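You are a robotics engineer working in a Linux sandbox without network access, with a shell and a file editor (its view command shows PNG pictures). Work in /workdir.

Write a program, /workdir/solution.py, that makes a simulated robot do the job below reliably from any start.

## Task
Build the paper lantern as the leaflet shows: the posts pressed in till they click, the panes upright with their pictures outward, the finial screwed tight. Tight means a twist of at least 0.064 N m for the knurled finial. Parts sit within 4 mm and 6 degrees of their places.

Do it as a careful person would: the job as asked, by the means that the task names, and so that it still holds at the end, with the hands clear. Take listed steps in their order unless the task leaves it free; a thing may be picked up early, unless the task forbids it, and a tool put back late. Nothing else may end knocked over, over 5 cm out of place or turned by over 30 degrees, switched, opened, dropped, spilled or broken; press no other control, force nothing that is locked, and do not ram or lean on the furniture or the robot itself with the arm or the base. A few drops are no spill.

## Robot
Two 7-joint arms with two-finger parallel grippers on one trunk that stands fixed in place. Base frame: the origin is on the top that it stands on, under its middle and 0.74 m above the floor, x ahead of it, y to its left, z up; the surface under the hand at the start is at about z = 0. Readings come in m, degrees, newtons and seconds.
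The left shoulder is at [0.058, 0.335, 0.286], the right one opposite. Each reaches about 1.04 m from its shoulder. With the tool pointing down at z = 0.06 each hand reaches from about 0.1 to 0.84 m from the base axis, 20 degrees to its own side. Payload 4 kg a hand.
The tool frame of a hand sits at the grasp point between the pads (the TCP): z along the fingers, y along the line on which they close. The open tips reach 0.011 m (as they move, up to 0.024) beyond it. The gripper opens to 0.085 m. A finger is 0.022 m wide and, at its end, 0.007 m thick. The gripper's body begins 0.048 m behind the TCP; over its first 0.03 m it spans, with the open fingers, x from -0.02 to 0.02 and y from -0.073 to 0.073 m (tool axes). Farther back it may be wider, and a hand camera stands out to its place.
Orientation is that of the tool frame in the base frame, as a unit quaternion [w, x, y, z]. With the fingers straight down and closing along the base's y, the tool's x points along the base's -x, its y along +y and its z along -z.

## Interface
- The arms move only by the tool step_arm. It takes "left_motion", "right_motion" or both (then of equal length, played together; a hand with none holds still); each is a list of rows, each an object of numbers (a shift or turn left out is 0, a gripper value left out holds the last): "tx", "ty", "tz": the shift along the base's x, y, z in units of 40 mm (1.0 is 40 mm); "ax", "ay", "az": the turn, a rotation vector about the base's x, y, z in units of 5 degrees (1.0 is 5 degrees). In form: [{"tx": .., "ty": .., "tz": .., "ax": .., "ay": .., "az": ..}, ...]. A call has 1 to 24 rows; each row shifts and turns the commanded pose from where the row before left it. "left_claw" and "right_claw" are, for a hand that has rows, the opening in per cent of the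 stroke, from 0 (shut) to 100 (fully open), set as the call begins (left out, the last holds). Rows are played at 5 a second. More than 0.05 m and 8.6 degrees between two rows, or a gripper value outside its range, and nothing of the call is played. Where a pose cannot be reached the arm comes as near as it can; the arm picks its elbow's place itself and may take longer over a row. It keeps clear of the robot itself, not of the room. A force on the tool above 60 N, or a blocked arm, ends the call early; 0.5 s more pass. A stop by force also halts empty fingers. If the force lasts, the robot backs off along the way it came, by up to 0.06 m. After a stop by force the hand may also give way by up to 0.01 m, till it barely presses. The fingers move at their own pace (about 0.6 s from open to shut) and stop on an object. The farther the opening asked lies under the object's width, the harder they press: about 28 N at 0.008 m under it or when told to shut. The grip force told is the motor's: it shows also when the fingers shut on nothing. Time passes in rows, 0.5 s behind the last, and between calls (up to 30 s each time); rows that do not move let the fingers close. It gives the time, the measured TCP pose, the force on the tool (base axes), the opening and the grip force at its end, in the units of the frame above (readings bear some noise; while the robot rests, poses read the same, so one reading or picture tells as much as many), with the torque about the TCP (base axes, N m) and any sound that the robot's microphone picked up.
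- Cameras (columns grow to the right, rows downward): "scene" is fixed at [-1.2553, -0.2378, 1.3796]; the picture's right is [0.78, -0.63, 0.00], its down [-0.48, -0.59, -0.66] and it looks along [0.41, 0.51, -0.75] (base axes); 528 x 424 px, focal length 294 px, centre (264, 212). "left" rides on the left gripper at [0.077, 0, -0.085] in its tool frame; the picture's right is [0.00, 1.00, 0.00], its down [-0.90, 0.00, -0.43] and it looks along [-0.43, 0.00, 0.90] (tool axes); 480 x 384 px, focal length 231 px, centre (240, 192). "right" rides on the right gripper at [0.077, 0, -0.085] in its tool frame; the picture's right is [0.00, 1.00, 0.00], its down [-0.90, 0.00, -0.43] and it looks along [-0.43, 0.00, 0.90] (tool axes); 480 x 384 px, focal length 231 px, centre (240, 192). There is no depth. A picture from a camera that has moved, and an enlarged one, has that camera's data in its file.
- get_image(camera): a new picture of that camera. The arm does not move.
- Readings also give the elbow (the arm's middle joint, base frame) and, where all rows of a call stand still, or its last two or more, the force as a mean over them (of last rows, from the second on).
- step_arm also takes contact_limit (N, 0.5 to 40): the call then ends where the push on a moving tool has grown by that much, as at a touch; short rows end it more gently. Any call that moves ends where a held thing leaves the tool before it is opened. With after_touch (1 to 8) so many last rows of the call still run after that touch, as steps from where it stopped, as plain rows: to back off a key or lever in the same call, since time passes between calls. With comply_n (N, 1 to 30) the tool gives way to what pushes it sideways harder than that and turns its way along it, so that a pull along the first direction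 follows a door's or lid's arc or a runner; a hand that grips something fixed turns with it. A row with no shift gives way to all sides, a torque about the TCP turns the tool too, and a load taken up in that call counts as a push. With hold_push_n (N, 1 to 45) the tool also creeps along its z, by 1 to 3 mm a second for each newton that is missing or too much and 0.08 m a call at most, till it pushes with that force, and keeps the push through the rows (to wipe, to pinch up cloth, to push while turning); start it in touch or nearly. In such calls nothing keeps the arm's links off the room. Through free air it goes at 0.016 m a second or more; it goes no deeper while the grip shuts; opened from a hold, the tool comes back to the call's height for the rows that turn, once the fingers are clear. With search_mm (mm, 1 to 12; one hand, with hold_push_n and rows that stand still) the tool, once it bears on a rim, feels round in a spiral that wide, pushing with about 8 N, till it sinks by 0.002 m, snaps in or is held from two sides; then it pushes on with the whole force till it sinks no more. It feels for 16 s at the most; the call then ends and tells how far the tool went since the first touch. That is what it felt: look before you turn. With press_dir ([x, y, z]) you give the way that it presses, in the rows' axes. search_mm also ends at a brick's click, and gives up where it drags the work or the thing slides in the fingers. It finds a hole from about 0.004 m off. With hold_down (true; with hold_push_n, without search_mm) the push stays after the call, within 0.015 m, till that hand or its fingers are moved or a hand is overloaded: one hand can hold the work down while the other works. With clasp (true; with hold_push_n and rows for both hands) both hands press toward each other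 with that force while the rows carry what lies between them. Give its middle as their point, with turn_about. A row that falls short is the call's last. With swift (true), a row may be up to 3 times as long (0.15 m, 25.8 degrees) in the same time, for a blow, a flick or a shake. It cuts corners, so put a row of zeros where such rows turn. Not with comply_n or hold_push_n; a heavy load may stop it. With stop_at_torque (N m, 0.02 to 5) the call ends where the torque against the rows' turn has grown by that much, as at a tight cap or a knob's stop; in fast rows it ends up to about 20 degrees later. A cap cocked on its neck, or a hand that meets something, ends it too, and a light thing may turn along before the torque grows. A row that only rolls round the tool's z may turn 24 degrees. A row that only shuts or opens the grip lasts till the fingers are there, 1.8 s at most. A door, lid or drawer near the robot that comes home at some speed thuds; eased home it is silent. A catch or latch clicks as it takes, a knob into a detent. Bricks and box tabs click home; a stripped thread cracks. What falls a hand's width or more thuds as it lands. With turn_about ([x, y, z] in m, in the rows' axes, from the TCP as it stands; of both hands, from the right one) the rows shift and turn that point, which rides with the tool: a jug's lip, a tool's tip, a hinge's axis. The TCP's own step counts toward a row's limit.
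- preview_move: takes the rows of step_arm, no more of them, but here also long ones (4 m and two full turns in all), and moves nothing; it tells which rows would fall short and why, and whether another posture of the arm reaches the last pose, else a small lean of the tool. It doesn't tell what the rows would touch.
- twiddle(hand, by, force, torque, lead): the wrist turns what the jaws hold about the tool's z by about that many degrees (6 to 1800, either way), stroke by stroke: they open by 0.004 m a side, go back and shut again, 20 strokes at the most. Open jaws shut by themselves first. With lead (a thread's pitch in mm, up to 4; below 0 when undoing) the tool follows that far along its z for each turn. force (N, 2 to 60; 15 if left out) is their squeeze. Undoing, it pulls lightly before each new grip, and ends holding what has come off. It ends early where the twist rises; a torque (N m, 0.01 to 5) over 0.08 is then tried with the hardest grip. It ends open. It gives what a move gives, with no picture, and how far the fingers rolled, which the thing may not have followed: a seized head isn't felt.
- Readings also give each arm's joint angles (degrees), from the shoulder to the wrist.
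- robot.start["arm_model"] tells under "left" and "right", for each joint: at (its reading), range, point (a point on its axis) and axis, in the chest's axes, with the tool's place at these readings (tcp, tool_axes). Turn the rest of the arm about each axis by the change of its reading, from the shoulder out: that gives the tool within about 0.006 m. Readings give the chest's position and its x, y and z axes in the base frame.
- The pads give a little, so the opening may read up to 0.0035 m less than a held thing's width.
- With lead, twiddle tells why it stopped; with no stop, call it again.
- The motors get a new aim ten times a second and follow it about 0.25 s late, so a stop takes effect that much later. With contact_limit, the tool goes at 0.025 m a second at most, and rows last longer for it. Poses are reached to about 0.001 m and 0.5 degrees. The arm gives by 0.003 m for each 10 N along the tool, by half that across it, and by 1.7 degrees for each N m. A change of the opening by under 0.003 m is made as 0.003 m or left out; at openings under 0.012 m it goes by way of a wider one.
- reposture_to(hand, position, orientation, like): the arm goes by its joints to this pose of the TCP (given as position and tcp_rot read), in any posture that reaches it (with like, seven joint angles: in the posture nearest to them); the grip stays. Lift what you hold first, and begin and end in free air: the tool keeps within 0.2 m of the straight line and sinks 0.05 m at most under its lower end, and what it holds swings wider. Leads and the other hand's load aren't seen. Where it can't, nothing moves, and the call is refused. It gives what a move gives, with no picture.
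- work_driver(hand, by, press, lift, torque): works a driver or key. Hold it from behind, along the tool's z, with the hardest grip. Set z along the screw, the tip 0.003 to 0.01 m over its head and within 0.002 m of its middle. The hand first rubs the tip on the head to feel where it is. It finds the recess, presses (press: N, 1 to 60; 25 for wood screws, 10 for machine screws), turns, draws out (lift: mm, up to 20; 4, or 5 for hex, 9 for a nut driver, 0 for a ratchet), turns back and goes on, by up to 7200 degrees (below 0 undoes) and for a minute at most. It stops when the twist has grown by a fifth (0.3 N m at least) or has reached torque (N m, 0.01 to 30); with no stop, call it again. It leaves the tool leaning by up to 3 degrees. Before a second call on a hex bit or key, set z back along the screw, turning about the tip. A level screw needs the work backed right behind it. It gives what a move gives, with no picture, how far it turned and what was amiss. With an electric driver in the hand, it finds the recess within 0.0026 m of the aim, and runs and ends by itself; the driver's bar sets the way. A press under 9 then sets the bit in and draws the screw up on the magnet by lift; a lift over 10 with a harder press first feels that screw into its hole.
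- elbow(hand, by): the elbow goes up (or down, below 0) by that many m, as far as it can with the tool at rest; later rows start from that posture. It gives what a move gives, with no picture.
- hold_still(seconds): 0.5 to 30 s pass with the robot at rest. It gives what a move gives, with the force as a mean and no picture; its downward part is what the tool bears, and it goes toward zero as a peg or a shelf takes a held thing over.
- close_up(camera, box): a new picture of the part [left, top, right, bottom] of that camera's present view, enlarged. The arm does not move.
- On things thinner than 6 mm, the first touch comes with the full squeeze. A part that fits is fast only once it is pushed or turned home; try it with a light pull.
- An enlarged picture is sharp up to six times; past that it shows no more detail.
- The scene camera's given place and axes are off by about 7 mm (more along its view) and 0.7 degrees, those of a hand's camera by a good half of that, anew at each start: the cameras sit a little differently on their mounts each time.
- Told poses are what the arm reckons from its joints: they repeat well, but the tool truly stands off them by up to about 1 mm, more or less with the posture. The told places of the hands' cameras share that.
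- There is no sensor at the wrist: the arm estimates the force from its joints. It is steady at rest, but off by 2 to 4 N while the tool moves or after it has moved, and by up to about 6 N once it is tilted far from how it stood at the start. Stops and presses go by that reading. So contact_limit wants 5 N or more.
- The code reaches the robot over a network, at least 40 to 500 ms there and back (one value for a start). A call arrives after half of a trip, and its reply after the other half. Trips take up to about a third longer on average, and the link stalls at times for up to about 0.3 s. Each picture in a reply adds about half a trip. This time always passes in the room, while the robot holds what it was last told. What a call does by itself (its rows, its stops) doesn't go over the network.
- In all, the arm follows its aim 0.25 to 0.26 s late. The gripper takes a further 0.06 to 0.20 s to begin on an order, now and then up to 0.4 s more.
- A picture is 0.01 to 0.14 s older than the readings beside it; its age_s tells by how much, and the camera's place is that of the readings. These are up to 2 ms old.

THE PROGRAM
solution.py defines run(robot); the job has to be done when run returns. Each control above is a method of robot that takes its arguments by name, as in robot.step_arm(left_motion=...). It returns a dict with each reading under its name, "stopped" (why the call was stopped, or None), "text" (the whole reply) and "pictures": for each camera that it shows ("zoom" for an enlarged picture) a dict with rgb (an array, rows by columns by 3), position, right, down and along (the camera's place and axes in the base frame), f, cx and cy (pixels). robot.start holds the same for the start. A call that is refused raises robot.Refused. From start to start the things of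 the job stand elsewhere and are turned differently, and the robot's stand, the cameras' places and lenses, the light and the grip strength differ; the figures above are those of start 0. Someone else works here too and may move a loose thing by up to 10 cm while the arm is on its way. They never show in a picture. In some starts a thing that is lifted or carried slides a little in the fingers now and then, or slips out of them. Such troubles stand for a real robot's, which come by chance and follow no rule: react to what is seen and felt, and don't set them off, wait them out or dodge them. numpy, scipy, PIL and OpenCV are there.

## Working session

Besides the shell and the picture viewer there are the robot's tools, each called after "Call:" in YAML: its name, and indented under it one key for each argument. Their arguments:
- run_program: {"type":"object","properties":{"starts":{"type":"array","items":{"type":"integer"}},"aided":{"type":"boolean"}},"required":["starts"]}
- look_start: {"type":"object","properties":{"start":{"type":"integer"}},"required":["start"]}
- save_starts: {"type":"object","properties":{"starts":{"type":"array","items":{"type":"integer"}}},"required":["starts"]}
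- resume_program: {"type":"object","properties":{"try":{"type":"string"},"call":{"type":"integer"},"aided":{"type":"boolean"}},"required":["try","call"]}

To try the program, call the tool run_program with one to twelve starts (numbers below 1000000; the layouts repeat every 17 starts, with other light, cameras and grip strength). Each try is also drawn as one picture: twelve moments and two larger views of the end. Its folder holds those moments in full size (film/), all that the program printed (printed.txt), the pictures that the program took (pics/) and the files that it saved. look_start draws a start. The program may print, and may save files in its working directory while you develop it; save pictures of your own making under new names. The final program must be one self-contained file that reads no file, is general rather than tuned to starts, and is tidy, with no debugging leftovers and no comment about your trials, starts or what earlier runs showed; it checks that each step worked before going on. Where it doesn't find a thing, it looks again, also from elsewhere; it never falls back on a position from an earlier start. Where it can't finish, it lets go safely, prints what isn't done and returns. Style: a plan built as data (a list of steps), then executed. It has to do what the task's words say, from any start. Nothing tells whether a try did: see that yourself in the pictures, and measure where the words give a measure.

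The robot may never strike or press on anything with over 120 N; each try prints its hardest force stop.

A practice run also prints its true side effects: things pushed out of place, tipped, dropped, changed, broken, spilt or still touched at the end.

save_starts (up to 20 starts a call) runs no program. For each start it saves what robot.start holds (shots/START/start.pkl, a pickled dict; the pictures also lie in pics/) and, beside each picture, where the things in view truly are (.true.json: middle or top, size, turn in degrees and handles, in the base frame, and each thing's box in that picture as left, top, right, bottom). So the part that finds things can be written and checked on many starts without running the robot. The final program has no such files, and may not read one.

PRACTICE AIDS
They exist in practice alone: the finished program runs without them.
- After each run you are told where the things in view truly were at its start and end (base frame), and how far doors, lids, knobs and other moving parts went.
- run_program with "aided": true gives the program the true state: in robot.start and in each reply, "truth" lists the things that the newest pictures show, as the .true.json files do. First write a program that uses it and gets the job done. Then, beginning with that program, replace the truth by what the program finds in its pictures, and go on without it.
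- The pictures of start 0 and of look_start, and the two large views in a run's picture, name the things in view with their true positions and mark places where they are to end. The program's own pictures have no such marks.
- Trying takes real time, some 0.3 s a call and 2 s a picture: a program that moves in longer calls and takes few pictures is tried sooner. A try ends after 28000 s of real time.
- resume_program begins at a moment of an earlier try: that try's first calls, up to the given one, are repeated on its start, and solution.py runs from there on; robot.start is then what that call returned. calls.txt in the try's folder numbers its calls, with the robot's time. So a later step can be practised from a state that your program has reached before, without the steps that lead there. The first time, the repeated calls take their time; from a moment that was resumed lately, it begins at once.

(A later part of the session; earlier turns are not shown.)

```bash
cd /workdir; cat lg.sh lc.sh chain.sh; cat src/00_head.py src/30_hand.py
```

```text
#!/bin/bash
# lg.sh run_start [from-pattern] [lines] : log without call lines
f=runs/$1/log.txt
if [ -n "$2" ]; then awk -v p="$2" 'index($0,p){f=1} f' $f; else cat $f; fi | grep -v '^      #' | cut -c1-${W:-170} | head -${3:-60}
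#!/bin/bash
f=runs/$1/log.txt
awk -v p="$2" 'index($0,p){f=1} f' $f | cut -c1-${W:-190} | head -${3:-40}
#!/bin/bash
# chain.sh RUN : compact history of each start after the first drop
for d in runs/$1_start*; do echo "== $d"; grep "DROP\|  > \|TROUBLE\|  grasp\|END" $d/log.txt | grep -v "no hand can take\|cannot be slid" | awk '/  > /{if(a=="drag_clear")printf "d "; a=$2; next} /  grasp/{printf "%s ", substr(a,1,1) (a==""?"t":""); a=""; next} /DROP/{printf "\n%s | ", $0; a=""; next} {printf "[%s] ", $0}' | sed 's/  */ /g; s/TROUBLE //g' | cut -c1-${W:-230}; echo; done
"""Builds the paper lantern: posts, tea light, panes, roof and finial.

The hand cameras find every part by its colour and outline and measure it again in the
fingers. The job is a list of steps; each step is checked before the next one begins.
Lengths are in metres, angles in degrees, poses are 4 x 4 matrices in the base frame.
"""
import collections
import contextlib
import dataclasses
import functools
import heapq
import itertools
import math

import cv2
import numpy as np
from scipy.ndimage import gaussian_filter, map_coordinates
from scipy.spatial import ConvexHull
from scipy.spatial.transform import Rotation
from scipy.special import expit

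MM = 0.001
UP = np.array([0.0, 0.0, 1.0])
WORK_CENTRE, WORK_RADIUS = np.array([0.3, 0.0, 0.0]), 0.58
STROKE = 0.085
STILL = {"tx": 0.0}


class Trouble(Exception):
    """An action did not turn out as it should."""


class NoGrasp(Trouble):
    """No hand can take a part from where it is to where it should go."""


# ---------------------------------------------------------------- poses

def shift(x=0.0, y=0.0, z=0.0):
    pose = np.eye(4)
    pose[:3, 3] = x, y, z
    return pose


def turn(x=0.0, y=0.0, z=0.0):
    """A turn by a rotation vector in degrees."""
    pose = np.eye(4)
    pose[:3, :3] = cv2.Rodrigues(np.radians([x, y, z]))[0]
    return pose


def inverse(pose):
    back = np.eye(4)
    back[:3, :3] = pose[:3, :3].T
    back[:3, 3] = -pose[:3, :3].T @ pose[:3, 3]
    return back


def apply(pose, points):
    return np.asarray(points, float) @ pose[:3, :3].T + pose[:3, 3]


def unit(vector):
    return vector / np.maximum(np.linalg.norm(vector, axis=-1, keepdims=True), 1e-12)


def wrap(angle, period=360.0):
    return (angle + period / 2) % period - period / 2


def azimuth(vector):
    return math.degrees(math.atan2(vector[1], vector[0]))


def angle_between(a, b):
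    return math.degrees(math.acos(np.clip(unit(a) @ unit(b), -1.0, 1.0)))


def difference(start, end):
    """The shift and the turn (base axes) that lead from one pose to another."""
    spin = Rotation.from_matrix(end[:3, :3] @ start[:3, :3].T).as_rotvec(degrees=True)
    return end[:3, 3] - start[:3, 3], spin


def moved(pose, offset=(0, 0, 0), spin=(0, 0, 0)):
    """The pose shifted along, and turned in place about, the base axes."""
    result = turn(*spin) @ pose
    result[:3, 3] = pose[:3, 3] + offset
    return result


def raised(pose, height):
    return moved(pose, height * UP)


def at_height(pose, z):
    return raised(pose, z - pose[2, 3])


def gap(a, b):
    """Distance and angle between two poses."""
    offset, spin = difference(a, b)
    return np.linalg.norm(offset), np.linalg.norm(spin)


def pointing_down(heading, lean=0.0):
    """Tool axes with the camera looking toward heading; lean turns its view downward."""
    return turn(z=heading) @ turn(y=180.0 + lean)


def plumb(pose):
    """A tool pose turned in place to point straight down."""
    return shift(*pose[:3, 3]) @ pointing_down(azimuth(pose[:3, 1]) - 90)


class Frame:
    """A pose that may ride on another frame."""

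    def __init__(self, pose=None, carrier=None):
        self.pose, self.carrier = pose, carrier

    @property
    def world(self):
        return self.pose if self.carrier is None else self.carrier.world @ self.pose

    def attach(self, carrier):
        """Changes the carrier and stays in place."""
        self.pose = self.world if carrier is None else inverse(carrier.world) @ self.world
        self.carrier = carrier


def best_outcome(frames, starts, trial):
    """Runs a trial from several poses of the first frame; keeps and gives the best outcome."""
    def put(poses):
        for frame, pose in zip(frames, poses):
            frame.pose = pose

    before, outcomes = [frame.pose for frame in frames[1:]], []
    for start in starts:
        put([start, *before])
        outcomes.append((trial(), [frame.pose for frame in frames]))
    outcome, poses = max(outcomes, key=lambda pair: pair[0])
    put(poses)
    return outcome


def slid(pose):
    """A pose, and those a little up and down its own axis."""
    return [pose @ shift(z=slide * MM) for slide in (0, -12, 12)]


# ---------------------------------------------------------------- arms

class Hand(Frame):
    """One arm with its gripper and camera; its frame is the tool's."""

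    def __init__(self, rig, name):
        super().__init__()
        self.rig, self.name = rig, name
        self.side = 1.0 if name == "left" else -1.0
        start = rig.reply
        model = start["arm_model"][name]
        chest = shift(*start["chest position"])
        chest[:3, :3] = np.transpose(start["chest axes"])
        foot, self.shoulder, _, elbow, _, wrist, _ = apply(chest, model["point"])
        self.upper_arm = np.linalg.norm(elbow - self.shoulder)
        self.forearm = np.linalg.norm(wrist - elbow)
        self.length = np.linalg.norm(apply(chest, model["tcp"]) - wrist)
        self.swivel_sense = np.sign(model["axis"][0][2])
        self.roll_sense = np.sign(np.dot(model["axis"][6], model["tool_axes"][2]))
        self.column = fixed("column", [stack([(0, 48), (335, 48)], sides=16)], shift(*foot[:2]))
        self.parked = fixed("arm", [limb(self.shoulder, self.shoulder + 0.4 * UP, 0.05)])
        self.read_pose()
        self.resync()
        self.mount = inverse(self.pose) @ told_camera(start["pictures"][name])
        self.lens = Frame(np.eye(4))
        self.table_tint = self.held = None

    def reading(self, key):
        return self.rig.reply[f"{self.name}_{key}"]

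    def read_pose(self):
        w, x, y, z = self.reading("tcp_rot")
        self.pose = shift(*self.reading("position"))
        self.pose[:3, :3] = Rotation.from_quat([x, y, z, w]).as_matrix()

    @property
    def opening(self):
        return float(np.clip(self.reading("grip_width"), 0.0, STROKE))

    @property
    def camera(self):
        """The camera's pose in the tool frame, as calibrated."""
        return self.mount @ self.lens.pose

    def posture(self, pose):
        """Reach, wrist bend, last joint's angle and elbow for a tool pose, elbow up."""
        wrist = apply(pose, [0, 0, -self.length])
        reach = np.linalg.norm(wrist - self.shoulder)
        line = unit(wrist - self.shoulder)
        along = (self.upper_arm ** 2 - self.forearm ** 2 + reach ** 2) / (2 * reach)
        out = math.sqrt(max(self.upper_arm ** 2 - along ** 2, 1e-4))
        elbow = self.shoulder + along * line + out * unit(UP - line[2] * line)
        forearm = unit(wrist - elbow) @ pose[:3, :3]
        roll = -self.roll_sense * azimuth(forearm)
        return reach, angle_between(forearm, UP), roll, elbow

    def strain(self, pose):
        """0 for a comfortable tool pose; over 1 where the joints do not allow it."""
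        reach, bend, roll, _ = self.posture(pose)
        return max(0.0, (0.32 - reach) / 0.064, (reach - 0.64) / 0.078, (bend - 90) / 24,
                   (35 - bend) / 23, (abs(roll) - 115) / 55, (0.24 - self.swing(pose)) / 0.1)

    def swing(self, pose):
        """The wrist's distance from the shoulder's upright axis; less where it is behind it."""
        ahead, aside = (apply(pose, [0, 0, -self.length]) - self.shoulder)[:2]
        return math.hypot(max(ahead, 0.0), aside)

    @property
    def flipped(self):
        """Whether the wrist has swung over to its other side."""
        return self.reading("joint angles")[5] < 0

    @property
    def twisted(self):
        """Whether the arm has wound itself far out of its upright plane."""
        joints = self.reading("joint angles")
        return abs(joints[2]) > 60 or abs(joints[4]) > 100 or self.flipped

    def untwist(self, goal):
        """Goes by the joints to a pose high in the air, with the arm in its upright plane."""
        _, bend, roll, elbow = self.posture(goal)
        wrist = apply(goal, [0, 0, -self.length])
        upper_arm = elbow - self.shoulder
        like = [self.swivel_sense * azimuth(wrist - self.shoulder), angle_between(upper_arm, UP),
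                0.0, angle_between(upper_arm, wrist - elbow), 0.0, bend, roll]
        x, y, z, w = Rotation.from_matrix(goal[:3, :3]).as_quat().tolist()
        for _ in range(6):
            with contextlib.suppress(Trouble):
                self.rig.call("reposture_to", hand=self.name, position=goal[:3, 3].tolist(),
                              orientation=[w, x, y, z], like=[float(angle) for angle in like])
                self.resync()
                return
        raise Trouble(f"the {self.name} arm finds no way to unwind")

    def body(self):
        """The arm and the gripper where they are now."""
        elbow = np.array(self.reading("elbow"))
        wrist, flange = apply(self.pose, [[0, 0, -self.length], [0, 0, -0.2]])
        arm = [limb(self.shoulder, elbow, 0.05), limb(elbow, wrist, 0.048),
               limb(wrist, flange, 0.046)]
        return [fixed("arm", arm), fixed("gripper", gripper(self.opening), self.pose)]

    def resync(self):
        """Takes the measured pose as the commanded one, after the robot has changed that."""
        self.aim, self.samples = self.pose, 0

    def settle(self):
        """Refines the idea of the commanded pose from a reading in free air."""
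        offset, spin = difference(self.aim, self.pose)
        if np.linalg.norm(offset) > 2.2 * MM or np.linalg.norm(spin) > 1.0:
            self.samples = 0
        self.samples += 1
        gain = max(1.0 / self.samples, 0.2)
        self.aim = moved(self.aim, gain * offset, gain * spin)

    def route(self, goals):
        """Poses along straight legs, each turning the way that the last joint allows."""
        start, roll, poses = self.aim, self.reading("joint angles")[6], []
        for goal in goals:
            offset, _ = difference(start, goal)
            yaw = wrap(azimuth(goal[:3, 1]) - azimuth(start[:3, 1]))
            _, rest = difference(start, moved(goal, spin=(0, 0, -yaw)))
            ways = []
            for swing in (yaw, yaw - math.copysign(360.0, yaw)):
                count = math.ceil(max(np.linalg.norm(offset) / 0.3, 1e-3,
                                      (abs(swing) + np.linalg.norm(rest)) / 45.0))
                leg = [moved(moved(start, offset * k / count, rest * k / count),
                             spin=(0, 0, swing * k / count)) for k in range(1, count + 1)]
                rolls = np.unwrap([roll] + [self.posture(p)[2] for p in [start] + leg], period=360)
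                ways.append((max(abs(rolls[-1]), 178.0), abs(swing), rolls[-1], leg))
            _, _, roll, leg = min(ways, key=lambda way: way[:2])
            poses += leg
            start = goal
        return poses

    def course(self, start, goals):
        """Closely spaced poses on the route from a start through the goals."""
        poses, dense = self.route([start] + goals)[len(self.route([start])) - 1:], [start]
        for a, b in zip(poses, poses[1:]):
            offset, spin = difference(a, b)
            count = math.ceil(max(np.linalg.norm(offset) / 0.03, np.linalg.norm(spin) / 15, 1))
            dense += [moved(a, offset * k / count, spin * k / count) for k in range(1, count + 1)]
        return dense

    def detours(self, start, goal):
        """Lists of poses to go by: none, farther out from the shoulder, or pointing down."""
        poses = self.course(start, [goal])
        halfway = poses[len(poses) // 2]
        outward = unit((halfway[:3, 3] - self.shoulder) * [1, 1, 0] + [0.03, 0, 0])
        near, far = moved(halfway, 0.1 * outward), moved(halfway, 0.2 * outward)
        if max(start[2, 2], goal[2, 2]) < -0.95:
            return [[], [near], [far]]
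        first, last = plumb(start), plumb(goal)
        return [[], [near], [first, last], [first, plumb(near), last], [far]]

    def easiest_way(self, start, goal):
        """The poses to a goal by the first detour that does not strain the arm."""
        def strain(way):
            return max(0.95, *map(self.strain, self.course(start, way)))

        return min((via + [goal] for via in self.detours(start, goal)), key=strain)

    def rows(self, poses, step=None):
        """Rows that lead from the commanded pose through the poses."""
        rows = []
        for start, end in zip([self.aim] + poses, poses):
            offset, spin = difference(start, end)
            count = 1
            if step:
                count = math.ceil(max(np.linalg.norm(offset) / step, 1e-3,
                                      np.linalg.norm(spin) / min(8.4, 600 * step)))
            values = [*(offset / 0.04 / count), *(spin / 5.0 / count)]
            rows += [dict(zip(("tx", "ty", "tz", "ax", "ay", "az"), map(float, values)))] * count
        return rows

    def can_follow(self, goals):
        """Asks the robot whether the arm gets through the poses from where it is."""
        try:
            rows = self.rows(self.route(goals))
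            text = self.rig.robot.preview_move(**{f"{self.name}_motion": rows})["text"]
        except self.rig.robot.Refused:
            return False
        return "fall short" not in text

    def play(self, rows, opening=None, **options):
        """Plays rows, in as many calls as they need, until one is stopped."""
        if opening is not None:
            options[f"{self.name}_claw"] = float(np.clip(100.0 * opening / STROKE, 0.0, 100.0))
        for first in range(0, len(rows), 24):
            options[f"{self.name}_motion"] = rows[first:first + 24]
            reply = self.rig.call("step_arm", **options)
            if reply["stopped"]:
                self.resync()
                break
        if self.held and not self.holds(self.held.grasp):
            self.resync()
            raise Trouble(f"the {self.held.name} has left the fingers")
        return reply

    def holds(self, grasp):
        least = max(grasp.width - grasp.play, 1 * MM)
        return least < self.opening < grasp.width + 3 * MM and self.reading("grasp_force") > 2.5

    def move(self, *goals, step=0.048, opening=None):
        """Moves through free air."""
        for way in (goals, goals[-1:]):
            stopped = self.play(self.rows(self.route(way), step) + [STILL], opening)["stopped"]
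            distance, angle = gap(goals[-1], self.pose)
            if not stopped and distance < 5 * MM and angle < 3:
                self.aim = goals[-1]
                self.settle()
                return
            self.resync()
            self.rig.bumps += bool(stopped)
            if stopped or distance > 0.03 or angle > 10:
                break
        raise Trouble(f"the {self.name} hand did not arrive: {stopped or 'out of reach'}")

    def home_in(self, goal, point, tolerance):
        """Corrects the tool's place until a point of the tool frame is where the goal puts it."""
        for _ in range(4):
            miss = apply(goal, point) - apply(self.pose, point)
            if np.linalg.norm(miss * [1, 1, 0.5]) < tolerance:
                break
            self.play(self.rows([moved(self.aim, 0.8 * miss)]) + [STILL])
        self.aim, self.samples = goal, 0

    def feel(self, *goals, step=3 * MM, force=6.0):
        """Moves slowly until the last goal or a touch; tells whether it touched."""
        touched = bool(self.play(self.rows(list(goals), step), contact_limit=force)["stopped"])
        if not touched:
            self.aim = goals[-1]
        return touched

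    def press(self, force, rows=(STILL,) * 4, **options):
        """Pushes straight down with a force, in newtons, for as long as the rows last."""
        self.play(list(rows), hold_push_n=force, press_dir=[0.0, 0.0, -1.0], **options)
        self.resync()

    def set_opening(self, opening):
        self.play([STILL] * 4, opening)

    def look(self, points=None, margin=1.15):
        """A picture: the whole one, or the enlarged part that holds the points."""
        box = None if points is None else self.frame_box(points, margin)
        if box is None:
            picture = self.rig.robot.get_image(camera=self.name)["pictures"][self.name]
        else:
            picture = self.rig.robot.close_up(camera=self.name, box=box)["pictures"]["zoom"]
        self.pose = told_camera(picture) @ inverse(self.mount)
        view = View(picture, self.lens, self.rig.body(), self.table_tint)
        self.table_tint = view.table_tint
        return view

    def frame_box(self, points, margin):
        """The part of the picture that holds the points; None where that is all of it."""
        whole = self.rig.robot.start["pictures"][self.name]
        size = np.array(whole["rgb"].shape[1::-1], float)
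        local = apply(inverse(self.pose @ self.camera), points)
        flat = local[:, :2] / np.maximum(local[:, 2:], 0.02)
        pixels = flat * whole["f"] + [whole["cx"], whole["cy"]]
        low, high = np.clip(pixels.min(0), 0, size), np.clip(pixels.max(0), 0, size)
        width = 10 * math.ceil(max(margin * ((high - low) / size).max(), 1 / 6) * size[0] / 10)
        if width >= size[0]:
            return None
        extent = size * width / size[0]
        corner = np.round(np.clip((low + high - extent) / 2, 0, size - extent))
        return [round(v) for v in (*corner, *(corner + extent))]

    def viewpoint(self, target, distance, heading, lean):
        """The tool pose from which the camera sees the target in its middle."""
        axes = pointing_down(heading, lean)
        return shift(*(target - apply(axes @ self.camera, [0, 0, distance]))) @ axes


class Rig:
    """The robot with its latest readings."""

    def __init__(self, robot):
        self.robot, self.reply = robot, robot.start
        self.hands = [Hand(self, "left"), Hand(self, "right")]
        self.stand = [make_mast()] + [hand.column for hand in self.hands]
        self.clicks = self.bumps = 0

    def call(self, tool, **arguments):
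        try:
            self.reply = getattr(self.robot, tool)(**arguments)
        except self.robot.Refused as refusal:
            raise Trouble(f"{tool} was refused: {refusal}") from refusal
        for hand in self.hands:
            hand.read_pose()
        heard = " ".join(line for line in self.reply["text"].splitlines() if "heard" in line)
        self.clicks += "snap" in heard or "click" in heard
        return self.reply

    def other(self, hand):
        return self.hands[hand is self.hands[0]]

    def body(self):
        return self.stand + [thing for hand in self.hands for thing in hand.body()]
```

```bash
cd /workdir; cat src/40_scene.py
```

```text
# ---------------------------------------------------------------- the workplace

GOOD_FIT, CLEAR_FIT = 0.5, 0.7
VIEW_SPREAD = (0.4, 0.4, 0.4, 0.04, 0.04, 0.04)
LIFTS = np.array([0.0, 0.04, 0.08, 0.13, 0.19, 0.26, 0.34])


class Terrain:
    """The bare table, and heights to keep above: over clutter on it and over all beyond it."""

    CELL, CLUTTER, BEYOND = 0.01, 0.065, 0.3
    middle, radius = WORK_CENTRE, math.inf

    def __init__(self):
        ticks = np.arange(-0.95, 0.95, self.CELL)
        self.grid = np.dstack(np.meshgrid(ticks, ticks, [0.0])) + WORK_CENTRE
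        self.bare = np.zeros(self.grid.shape[:2], bool)
        self.clutter, self.beyond = self.bare.copy(), self.bare.copy()
        self.height = np.zeros(self.bare.shape)

    def spread(self, cells):
        """Each cell's distance from the nearest of some cells."""
        return cv2.distanceTransform(np.uint8(~cells), cv2.DIST_L2, 3).clip(0, 1e3) * self.CELL

    def chart(self, views, things):
        """Reads the bare table, its edge and the clutter on it from wide views."""
        sights = [evidence([view], [view.depth_map(things)], "table", self.grid) for view in views]
        table, seen = np.max(sights, axis=0)
        self.bare = table > 0.5
        roomy = np.uint8(self.spread(~self.bare) > 0.02)
        _, labels, stats, _ = cv2.connectedComponentsWithStats(roomy)
        large = np.isin(labels, 1 + np.flatnonzero(stats[1:, cv2.CC_STAT_AREA] > 100))
        outline = cv2.convexHull(cv2.findNonZero(np.uint8(self.spread(large) <= 0.03)))
        self.beyond = cv2.fillConvexPoly(np.zeros(large.shape, np.uint8), outline, 1) == 0
        self.clutter = (seen > 0) & ~self.bare & ~self.beyond
        self.discount(things)

    def discount(self, things):
        """Takes known things out of the clutter, and with them whatever is too small to count."""
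        for thing in things:
            self.clutter &= thing.distance(self.grid + 0.012 * UP) > 0.03
        self.clutter &= self.spread(self.spread(~self.clutter) > 0.03) < 0.05
        heaps = self.CLUTTER * np.clip(1.5 - self.spread(self.clutter) / 0.02, 0, 1)
        walls = np.minimum(6 * self.spread(~self.beyond), self.BEYOND)
        self.height = np.maximum(heaps, walls)

    def match(self, thing):
        """The pose in which a large thing covers most clutter; None where it covers little."""
        count = math.ceil(thing.radius / self.CELL) + 3
        patch = np.dstack(np.meshgrid(*[np.arange(-count, count + 1) * self.CELL] * 2, [1 * MM]))
        best = 0.6, None
        for yaw in range(0, int(thing.period), 3):
            outside = thing.solids[0].distance(apply(turn(z=-yaw), patch))
            inner, ring = np.float32(outside < 0), np.float32((outside > 0) & (outside < 0.03))
            kernel = inner / inner.sum() - 0.3 * ring / ring.sum()
            score = cv2.filter2D(np.float32(self.clutter), -1, kernel)
            peak = np.unravel_index(score.argmax(), score.shape)
            if score[peak] > best[0]:
                best = score[peak], shift(*self.grid[peak]) @ turn(z=yaw)
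        return best[1]

    def cells(self, points):
        index = np.rint((points - self.grid[0, 0]) / self.CELL).astype(int)
        index = index.clip(0, len(self.grid) - 1)
        return index[..., 1], index[..., 0]

    def distance(self, points):
        return points[:, 2] - self.height[self.cells(points)]

    def spare(self):
        """How far each cell is from anything but bare table."""
        return self.spread(~self.bare | (self.height > 0))


class Workplace:
    """What is known of the things on the table, and the ways to look at and get about them."""

    def __init__(self, robot):
        self.rig = Rig(robot)
        self.base, self.leaflet = make_base(), make_leaflet()
        self.post_rack, self.pane_rack = make_post_rack(), make_pane_rack()
        self.posts = [make_post() for _ in SOCKETS]
        self.panes = {picture: Pane(picture, paint) for picture, paint in PANE_PAINTS.items()}
        self.tea_light, self.roof, self.finial = make_tea_light(), make_roof(), make_finial()
        self.parts = [*self.posts, self.tea_light, *self.panes.values(), self.roof, self.finial]
        self.terrain = Terrain()

    def known(self, *but):
        """The things whose places are known, but for some and what they carry."""
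        things = [self.base, self.leaflet, self.post_rack, self.pane_rack, *self.parts]
        return [t for t in things if t.pose is not None and t not in but and t.carrier not in but]

    def load(self, carrier):
        return [part for part in self.parts if part.pose is not None and part.carrier is carrier]

    # ------------------------------------------------------------ getting about

    def obstacles(self, hand):
        return self.known(hand) + self.rig.stand + self.rig.other(hand).body()

    def passable(self, hand, start, goals, opening):
        """Whether hand and load keep well off all things on the way through the goals."""
        things = self.known(hand) + [self.terrain]
        robot = self.rig.stand + self.rig.other(hand).body()
        ends = start, goals[-1]
        least_swing = min(0.14, *(hand.swing(pose) - MM for pose in ends))
        least_room = max(-4 * MM, min(0, *(clearance(p, opening, robot)[0] - MM for p in ends)))
        for pose in hand.course(start, goals):
            if (hand.swing(pose) < least_swing or clearance(pose, opening, things)[0] < 0.02
                    or clearance(pose, opening, robot)[0] < least_room):
                return False
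            if hand.held:
                dots = apply(pose @ hand.held.pose, hand.held.solids[0].dots(0.012))
                if room(dots, things).min() < 0.02 or room(dots, robot).min() < 0.005:
                    return False
        return True

    def way_to(self, hand, goal, opening, onward=()):
        """Poses that lead up, across and down to a goal, as low and straight as is safe."""
        start = hand.aim
        for via in hand.detours(start, goal):
            refusals = 0
            for z in min(start[2, 3], goal[2, 3]) + LIFTS:
                first, *across = [at_height(p, max(z, p[2, 3])) for p in [start, *via, goal]]
                up = [first] if z > start[2, 3] + MM else []
                down = [goal] if z > goal[2, 3] + MM else []
                way = up + across + down
                if refusals < 2 and self.passable(hand, first, across, max(hand.opening, opening)):
                    if hand.can_follow(way + list(onward)):
                        return way
                    refusals += 1
        return []

    def travel(self, hand, goal, opening=None, onward=()):
        """Moves to a goal, if there is a safe way to it and the arm could go onward from there."""
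        if hand.flipped and not hand.held:
            self.park(hand)
        way = self.way_to(hand, goal, opening or 0.0, onward)
        if not way and hand.twisted:
            self.park(hand)
            way = self.way_to(hand, goal, opening or 0.0, onward)
        if way:
            hand.move(*way, opening=opening)
        return bool(way)

    def must_travel(self, hand, goal):
        if not self.travel(hand, goal):
            self.park(self.rig.other(hand))
            self.park(hand)
            if not self.travel(hand, goal):
                raise Trouble(f"there is no free way for the {hand.name} hand")

    def rise(self, hand, height, step=0.015):
        """Lifts a hand straight up; slantwise or turning where the arm cannot do that."""
        slants = [(0, 0), *itertools.product((10, 25, 50), range(0, 360, 45))]
        ways = [apply(turn(z=heading), [math.tan(math.radians(slant)), 0, 1])
                for slant, heading in slants]
        goals = [moved(hand.aim, height * way) for way in ways]
        if not hand.held:
            goals += [plumb(goals[0]) @ turn(z=roll) for roll in (0, 45, -45, 90, -90)]
        hand.move(next((goal for goal in goals if hand.can_follow([goal])), goals[0]), step=step)

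    def perch(self, hand, forward, sideways, lean=2.0):
        """A pose high over the table, with the camera looking toward the other arm."""
        return shift(forward, hand.side * sideways, 0.42) @ pointing_down(-90 * hand.side, lean)

    def park(self, hand):
        """Takes a hand out of the way, and its arm into an easy posture."""
        lantern = 0.0 if self.base.pose is None else hand.side * self.base.pose[1, 3]
        goal = self.perch(hand, 0.37, max(0.57, lantern + 0.47))
        if gap(hand.pose, goal)[0] > 0.02:
            way = self.way_to(hand, goal, 0.0)
            if way:
                hand.move(*way)
            else:
                self.rise(hand, max(0.36 - hand.aim[2, 3], 0.0), 0.04)
                hand.untwist(goal)
        if hand.twisted:
            hand.untwist(goal)

    # ------------------------------------------------------------ looking

    def vantages(self, hand, points, distances, leans, ignored=()):
        """Poses from which a free hand sees the points, as (worth, heading, pose)."""
        target = (points.min(0) + points.max(0)) / 2
        obstacles = self.obstacles(hand)
        found = []
        for heading, distance, lean in itertools.product(range(0, 360, 20), distances, leans):
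            pose = hand.viewpoint(target, distance, heading, lean)
            strain = hand.strain(pose)
            if strain < 0.85 and clearance(pose, STROKE, obstacles + [self.terrain])[0] > 0.025:
                eye = apply(pose, hand.camera[:3, 3])
                entries = [t.entry(eye, points - eye) for t in obstacles if t not in ignored]
                seen = np.mean(np.min(entries, axis=0) > 0.98)
                found.append((seen - 0.3 * strain - 0.6 * distance / distances[0], heading, pose))
        return found

    def tour(self, hand, things, distances, leans, earlier=(), along=np.zeros(3)):
        """Views of some things, one for each distance, from new headings or along a line."""
        points = np.vstack([thing.extent for thing in things])
        self.park(self.rig.other(hand))
        views, headings = [], [azimuth(view.camera[:3, 2]) for view in earlier]
        for distance in distances:
            def worth(vantage):
                apart = min([abs(wrap(vantage[1] - h)) for h in headings] + [100])
                facing = abs((vantage[2] @ hand.camera)[:3, 2] @ along)
                return vantage[0] + apart / 100 + 2 * facing - gap(hand.pose, vantage[2])[1] / 700

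            ranges = distance * np.array([1, 1.35, 1.8])
            vantages = self.vantages(hand, points, ranges, leans, things)
            for _, heading, pose in sorted(vantages, key=worth, reverse=True)[:4]:
                if self.travel(hand, pose, STROKE):
                    views.append(hand.look(points, 1.2 + 0.03 / np.ptp(points, axis=0).max()))
                    headings.append(heading)
                    break
        return views

    def free_hands(self):
        return [hand for hand in self.rig.hands if not hand.held]

    def hands_by_distance(self, point):
        return sorted(self.rig.hands, key=lambda hand: np.linalg.norm(hand.pose[:3, 3] - point))

    def nearest_hand(self, point):
        """The free hand that works most easily over a point."""
        def unease(hand):
            return abs(np.linalg.norm((point - hand.shoulder)[:2]) - 0.36)
        return min(self.free_hands(), key=unease)

    def survey(self, forward=0.3):
        """Wide views of the whole work area from the free hands."""
        views = []
        for hand in sorted(self.rig.hands, key=lambda hand: -hand.side * hand.pose[1, 3]):
            self.park(hand)
        for hand in self.free_hands():
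            for sideways, lean in ((0.52, 2.0), (0.12, 12.0)):
                if self.travel(hand, self.perch(hand, forward, sideways, lean), STROKE):
                    views.append(hand.look())
            self.park(hand)
        return views

    def spot(self, thing, views, centre, radius, rests, ruled_out=()):
        """Puts a thing where its colours are best seen; tells whether they are seen at all."""
        others = self.known(thing) + list(ruled_out)
        pose, score = max((search(views, thing, rest, centre, radius, others) for rest in rests),
                          key=lambda found: found[1])
        if score > 0.08:
            thing.pose, thing.carrier, thing.askew = pose, None, False
        return score > 0.08

    def looseness(self, thing):
        """How far a thing at rest may be from where it is thought to be."""
        if thing.carrier is self.pane_rack:
            return 1.2, 1.5, 0.3, 0.3, 1.2, 1
        if thing.carrier is self.post_rack:
            return 1.5, 1.5, 0.3, 0.5, 0.5, 2.5
        if thing.holder:
            return 4, 1, 4, 2, 4, 2
        if thing.askew:
            return 2.5, 2.5, 2.5, 3, 3, 3
        yaw = 0 if thing.round and thing.upright else min(12.0, 0.25 / thing.radius)
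        return 4.5, 4.5, 0.3, 0, 0, yaw

    def refine(self, thing, views, spread, reach):
        """Fits a thing to the views; gives the share of its outline that is really there."""
        unknowns = [Unknown(thing, spread, shift(*apply(thing.pose, thing.centre)))]
        unknowns += [Unknown(view, VIEW_SPREAD) for view in views[1:]]
        return fit(views, [thing], unknowns, self.known(thing) + self.load(thing), reach)[thing]

    def open_ground(self, points):
        """Which points lie on the table, and not under the leaflet."""
        on_table = ~self.terrain.beyond[self.terrain.cells(points)]
        return on_table & (self.leaflet.distance(points + MM * UP) > 0)

    def track_down(self, part, views, centre, radius, ruled_out=()):
        """Gives a part the pose, in any attitude, that suits the views best; tells how well."""
        others = self.known(part) + list(ruled_out)
        stray = Stray(views, part, centre, radius, others, self.open_ground)

        def trial():
            support = self.refine(part, views, self.looseness(part), 14 * MM)
            score = stray.score(part.pose)
            return support + score, support * (score > 0.08)

        poses = stray.poses(8)
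        if not poses:
            return 0.0
        part.carrier, part.askew = None, True
        best_outcome([part, *views], poses, trial)
        return best_outcome([part, *views], slid(part.pose), trial)[1]

    def settle(self, part, views):
        """Gives a part the pose, at rest on the table, that suits best; tells how well."""
        centre = part.middle
        poses = [part.pose for rest in part.rests if self.spot(part, views, centre, 0.03, [rest])]
        if not poses:
            return 0.0
        return best_outcome([part, *views], poses,
                            lambda: self.refine(part, views, self.looseness(part), 14 * MM))

    def inspect(self, thing):
        """Looks closely where a thing seems to be; gives the views if it is there."""
        centre, distance = thing.middle, 0.19 + 1.2 * thing.radius
        hand = self.nearest_hand(centre)
        views = self.tour(hand, [thing, *self.load(thing)], (distance,) * 2, (-12, 5))
        if not views:
            return []
        if thing not in self.parts:
            support = self.refine(thing, views, self.looseness(thing), 14 * MM)
        else:
            support = 0.0 if thing.passing else self.settle(thing, views)
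            if support < CLEAR_FIT:
                resting = support, thing.pose, False
                views += self.tour(hand, [thing], (distance,), (-25, -12), views)
                support = self.track_down(thing, views, centre, thing.radius + 0.04)
                fallen = support - 0.05, thing.pose, True
                support, thing.pose, thing.askew = max(resting, fallen, key=lambda found: found[0])
        if support <= GOOD_FIT:
            return []
        self.terrain.discount([thing])
        if thing.round:
            # Its x axis is made to point down, as in its resting poses.
            thing.pose = thing.pose @ turn(z=azimuth(-thing.pose[2, :3]))
        if isinstance(thing, Pane):
            thing.doubtful = True
            self.read_picture(thing, views)
        return views

    def sightings(self, last):
        """Views to search in, with the range: first around the last known place, then all over."""
        def around(point, views):
            area = fixed("area", [block(150, 150, (0, 40))], shift(*point[:2]))
            return views + self.tour(self.nearest_hand(point), [area], (0.4, 0.4), (0, 12), views)

        views = []
        for _ in range(2) if last is not None else ():
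            views = around(last, views)
            yield views, last, 0.22
        yield self.survey(), WORK_CENTRE, WORK_RADIUS
        likeliest = 0.0 if last is None else last[1]
        for aside in sorted((-0.45, -0.15, 0.15, 0.45), key=lambda y: abs(y - likeliest)):
            point = WORK_CENTRE + [0, aside, 0]
            yield around(point, []), point, 0.26

    def locate(self, thing):
        """Finds a thing that is not where it was thought to be; gives close views of it."""
        believed = thing.pose
        last = thing.last_seen if believed is None else thing.middle
        for views, centre, radius in self.sightings(last):
            ruled_out = []

            def sighted():
                if thing in self.parts and radius < WORK_RADIUS:
                    return self.track_down(thing, views, centre, radius, ruled_out) > 0.4
                return self.spot(thing, views, centre, radius, thing.rests, ruled_out)

            while len(ruled_out) < 2 and views and sighted():
                close = self.inspect(thing)
                if close:
                    return close
                ruled_out.append(fixed("mistake", thing.solids, thing.pose))
            thing.pose = believed
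        raise Trouble(f"the {thing.name} is nowhere to be seen")

    def take_stock(self):
        """Finds all things roughly, in wide views."""
        views = self.survey()
        self.terrain.chart(views, [])
        self.leaflet.pose = self.terrain.match(self.leaflet)
        if self.leaflet.pose is None:
            raise Trouble("the leaflet is not to be seen")
        fit(views, [self.leaflet], [Unknown(self.leaflet, (6, 12, 0, 0, 0, 2))], (), 0.03, 4 * MM)

        def sighted(thing, attitudes=1):
            return self.spot(thing, views, WORK_CENTRE, WORK_RADIUS, thing.rests[:attitudes])

        sighted(self.base)
        sighted(self.roof)
        for parts, rack, slots in reversed(self.racks()):
            if sighted(rack):
                for part, slot in zip(parts, slots):
                    part.pose, part.carrier = slot, rack
        sighted(self.tea_light)
        sighted(self.finial, attitudes=2)
        self.terrain.chart(views, self.known())

    def free_spots(self, part):
        """Points on the bare table, well away from all things: a few in easy reach of each arm."""
        spare = self.terrain.spare()
        points, spare = self.terrain.grid[spare > 0.035], spare[spare > 0.035]
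        for thing in self.known(part) + self.rig.stand:
            margin = 0.03 if thing is self.base else 0.0
            spare = np.minimum(spare, thing.distance(points + 0.012 * UP) - margin)
        spots = []
        for hand in self.rig.hands:
            ahead, aside, _ = (points - hand.shoulder).T
            price = (((np.hypot(ahead, aside) - 0.4) / 0.15) ** 2 + np.arctan2(aside, ahead) ** 4
                     + np.linalg.norm(points - self.base.middle, axis=1) / 0.4
                     - np.minimum(spare, 0.09) / 0.03)
            price[spare < 0.035] = math.inf
            for _ in range(4):
                for spot in spots:
                    price[np.linalg.norm(points - spot, axis=1) < 0.07] = math.inf
                if price.min(initial=math.inf) < 2:
                    spots.append(points[price.argmin()])
        return spots

    def racks(self):
        return [(self.posts, self.post_rack, POST_SLOTS),
                (list(self.panes.values()), self.pane_rack, PANE_SLOTS)]

    def base_in(self, view, rough):
        """The base's pose as one view alone shows it; None where it shows it badly."""
        base, others = self.base, self.known(self.base)
        base.pose, _ = search([view], base, np.eye(4), rough[:3, 3], 0.03, others)
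        fit([view], [base], [Unknown(base, (5, 5, 5, 0, 0, 3))], others, 16 * MM)
        mark = base.marks[0].dots(4 * MM) * [1, 0.8, 1]
        mark[:, 0] = 0.5 * (mark[:, 0] + mark[:, 0].mean())
        poses = [base.pose @ turn(z=angle) for angle in SQUARE]
        whiteness = [coverage(view, apply(pose, mark), "white", ())[0] for pose in poses]
        base.pose = poses[int(np.argmax(whiteness))]
        support = fit([view], [base], [Unknown(base, (2, 2, 2, 0.3, 0.3, 1))], others)[base]
        found, base.pose = base.pose, rough
        return found if max(whiteness) > 0.3 and support > 0.6 else None

    def calibrate(self, name):
        """Learns how a hand's camera sits on its mount, from views of the base all round."""
        hand, base = next(hand for hand in self.rig.hands if hand.name == name), self.base
        hand.lens.pose = np.eye(4)
        if base.pose is None:
            self.locate(base)
        views = self.tour(hand, [base], (0.24, 0.34, 0.24, 0.3), (0, 12))
        found = [(view, self.base_in(view, base.pose)) for view in views]
        found = [(view, pose) for view, pose in found if pose is not None]
        if len(found) < 3 or not self.reconcile(hand, *zip(*found)):
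            hand.lens.pose = np.eye(4)
            self.locate(base)
            raise Trouble("the views of the base do not agree")

    def reconcile(self, hand, views, poses):
        """Fits the base and the camera's seat to all views at once; tells whether they agree."""
        base, lens = self.base, hand.lens
        terms = [np.hstack([np.eye(3, 2), -view.camera[:3, :3]]) for view in views]
        terms = np.vstack(terms + [0.1 * np.eye(5)[2:]])
        places = np.concatenate([pose[:3, 3] for pose in poses] + [np.zeros(3)])
        solution = np.linalg.lstsq(terms, places, rcond=None)[0]
        base.pose = shift(*solution[:2]) @ turn(z=azimuth(poses[0][:3, 0]))
        lens.pose = shift(*solution[2:])
        wobbles = [Unknown(view, VIEW_SPREAD, roam=4) for view in views]
        unknowns = [Unknown(base, (3, 3, 0, 0, 0, 1), roam=0),
                    Unknown(lens, (2, 2, 3, 0.5, 0.5, 0.5), roam=0), *wobbles]
        support = fit(views, [base], unknowns, self.known(base), 8 * MM, 1.2 * MM)[base]
        return support > 0.65 and all(gap(w.frame.pose, w.start)[0] < 2 * MM for w in wobbles)

    def read_rack(self, parts, rack, slots):
        """Finds which of the parts stands in which slot of their rack, and which way round."""
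        views = (rack.pose is not None and self.inspect(rack)) or self.locate(rack)
        flat = rack is self.pane_rack
        dummies = [fixed("slot", parts[0].solids, rack.pose @ slot) for slot in slots]
        if flat:
            hand = self.nearest_hand(rack.middle)
            views += self.tour(hand, dummies, (0.36,), (-25, -10), along=rack.pose[:3, 0])
        free = list(dummies)
        lost = [part for part in parts if part.pose is None]
        for part in self.load(rack) + lost:
            shares = [face_shares(dummy, part.paint, views, dummies) for dummy in free]
            shares = [np.average(share, weights=np.abs(weight) + 1e-6) for share, weight in shares]
            if max(shares, default=0.0) > 0.2:
                slot = free.pop(int(np.argmax(shares)))
                part.pose, part.carrier = inverse(rack.pose) @ slot.pose, rack
            elif part.carrier is rack:
                part.forget()
        standing = self.load(rack)
        spread = (0.6, 1.5, 0.3, 0.3, 3, 0.7) if flat else (0.7, 0.7, 0.3, 0.7, 0.7, 2)
        unknowns = [Unknown(part, spread) for part in standing]
        support = fit(views, standing, unknowns, self.known(), 8 * MM)
        for pane in standing if flat else ():
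            self.read_picture(pane, views)
            pane.doubtful = False
        for part in standing:
            if part in lost and part.last_seen is not None and support[part] < GOOD_FIT:
                part.pose = part.carrier = None

    def strip(self, pane, pose, height, paint, views):
        """The share of a paint in a level strip on the picture side of a pane at some pose."""
        grid = itertools.product([-1.2], range(-28, 29, 7), range(height - 3, height + 4, 3))
        points = apply(pose, np.array(list(grid)) * MM)
        facing = [view for view in views if unit(pane.middle - view.eye) @ pose[:3, 0] > 0.3]
        sights = [coverage(view, points, paint, self.known(pane)) for view in facing]
        return np.mean([share for share, visible in sights if visible > 0.5] or [0.0])

    def read_picture(self, pane, views):
        """Turns a pane's pose so that its picture and the snow under it are where they show."""
        def snow(pose):
            white, coloured = (self.strip(pane, pose, 7, p, views) for p in ("paper", pane.paint))
            return white - coloured

        figure, weight = face_shares(pane, None, views, self.known())
        plain_back = (1 - np.minimum(figure / 0.14, 2)) @ weight / (np.abs(weight).sum() + 0.05)
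        snows = np.array([snow(pane.world @ symmetry) for symmetry in pane.symmetries])
        scores = snows + [plain_back * flip[0, 0] + 0.1 * flip[2, 2] for flip in pane.symmetries]
        scores[0] += 0.25
        pane.pose = pane.pose @ pane.symmetries[np.argmax(scores)]
        pane.doubtful = pane.doubtful and snows[np.argmax(scores)] < 0.3

    def shows_top(self, pane, views):
        """Whether a pane's colour is seen to end at its top, from either side."""
        def ends(pose):
            under, over = (self.strip(pane, pose, z, pane.paint, views) for z in (96, 111))
            return under - over > 0.3

        return ends(pane.world) or ends(pane.world @ turn(z=180))
```

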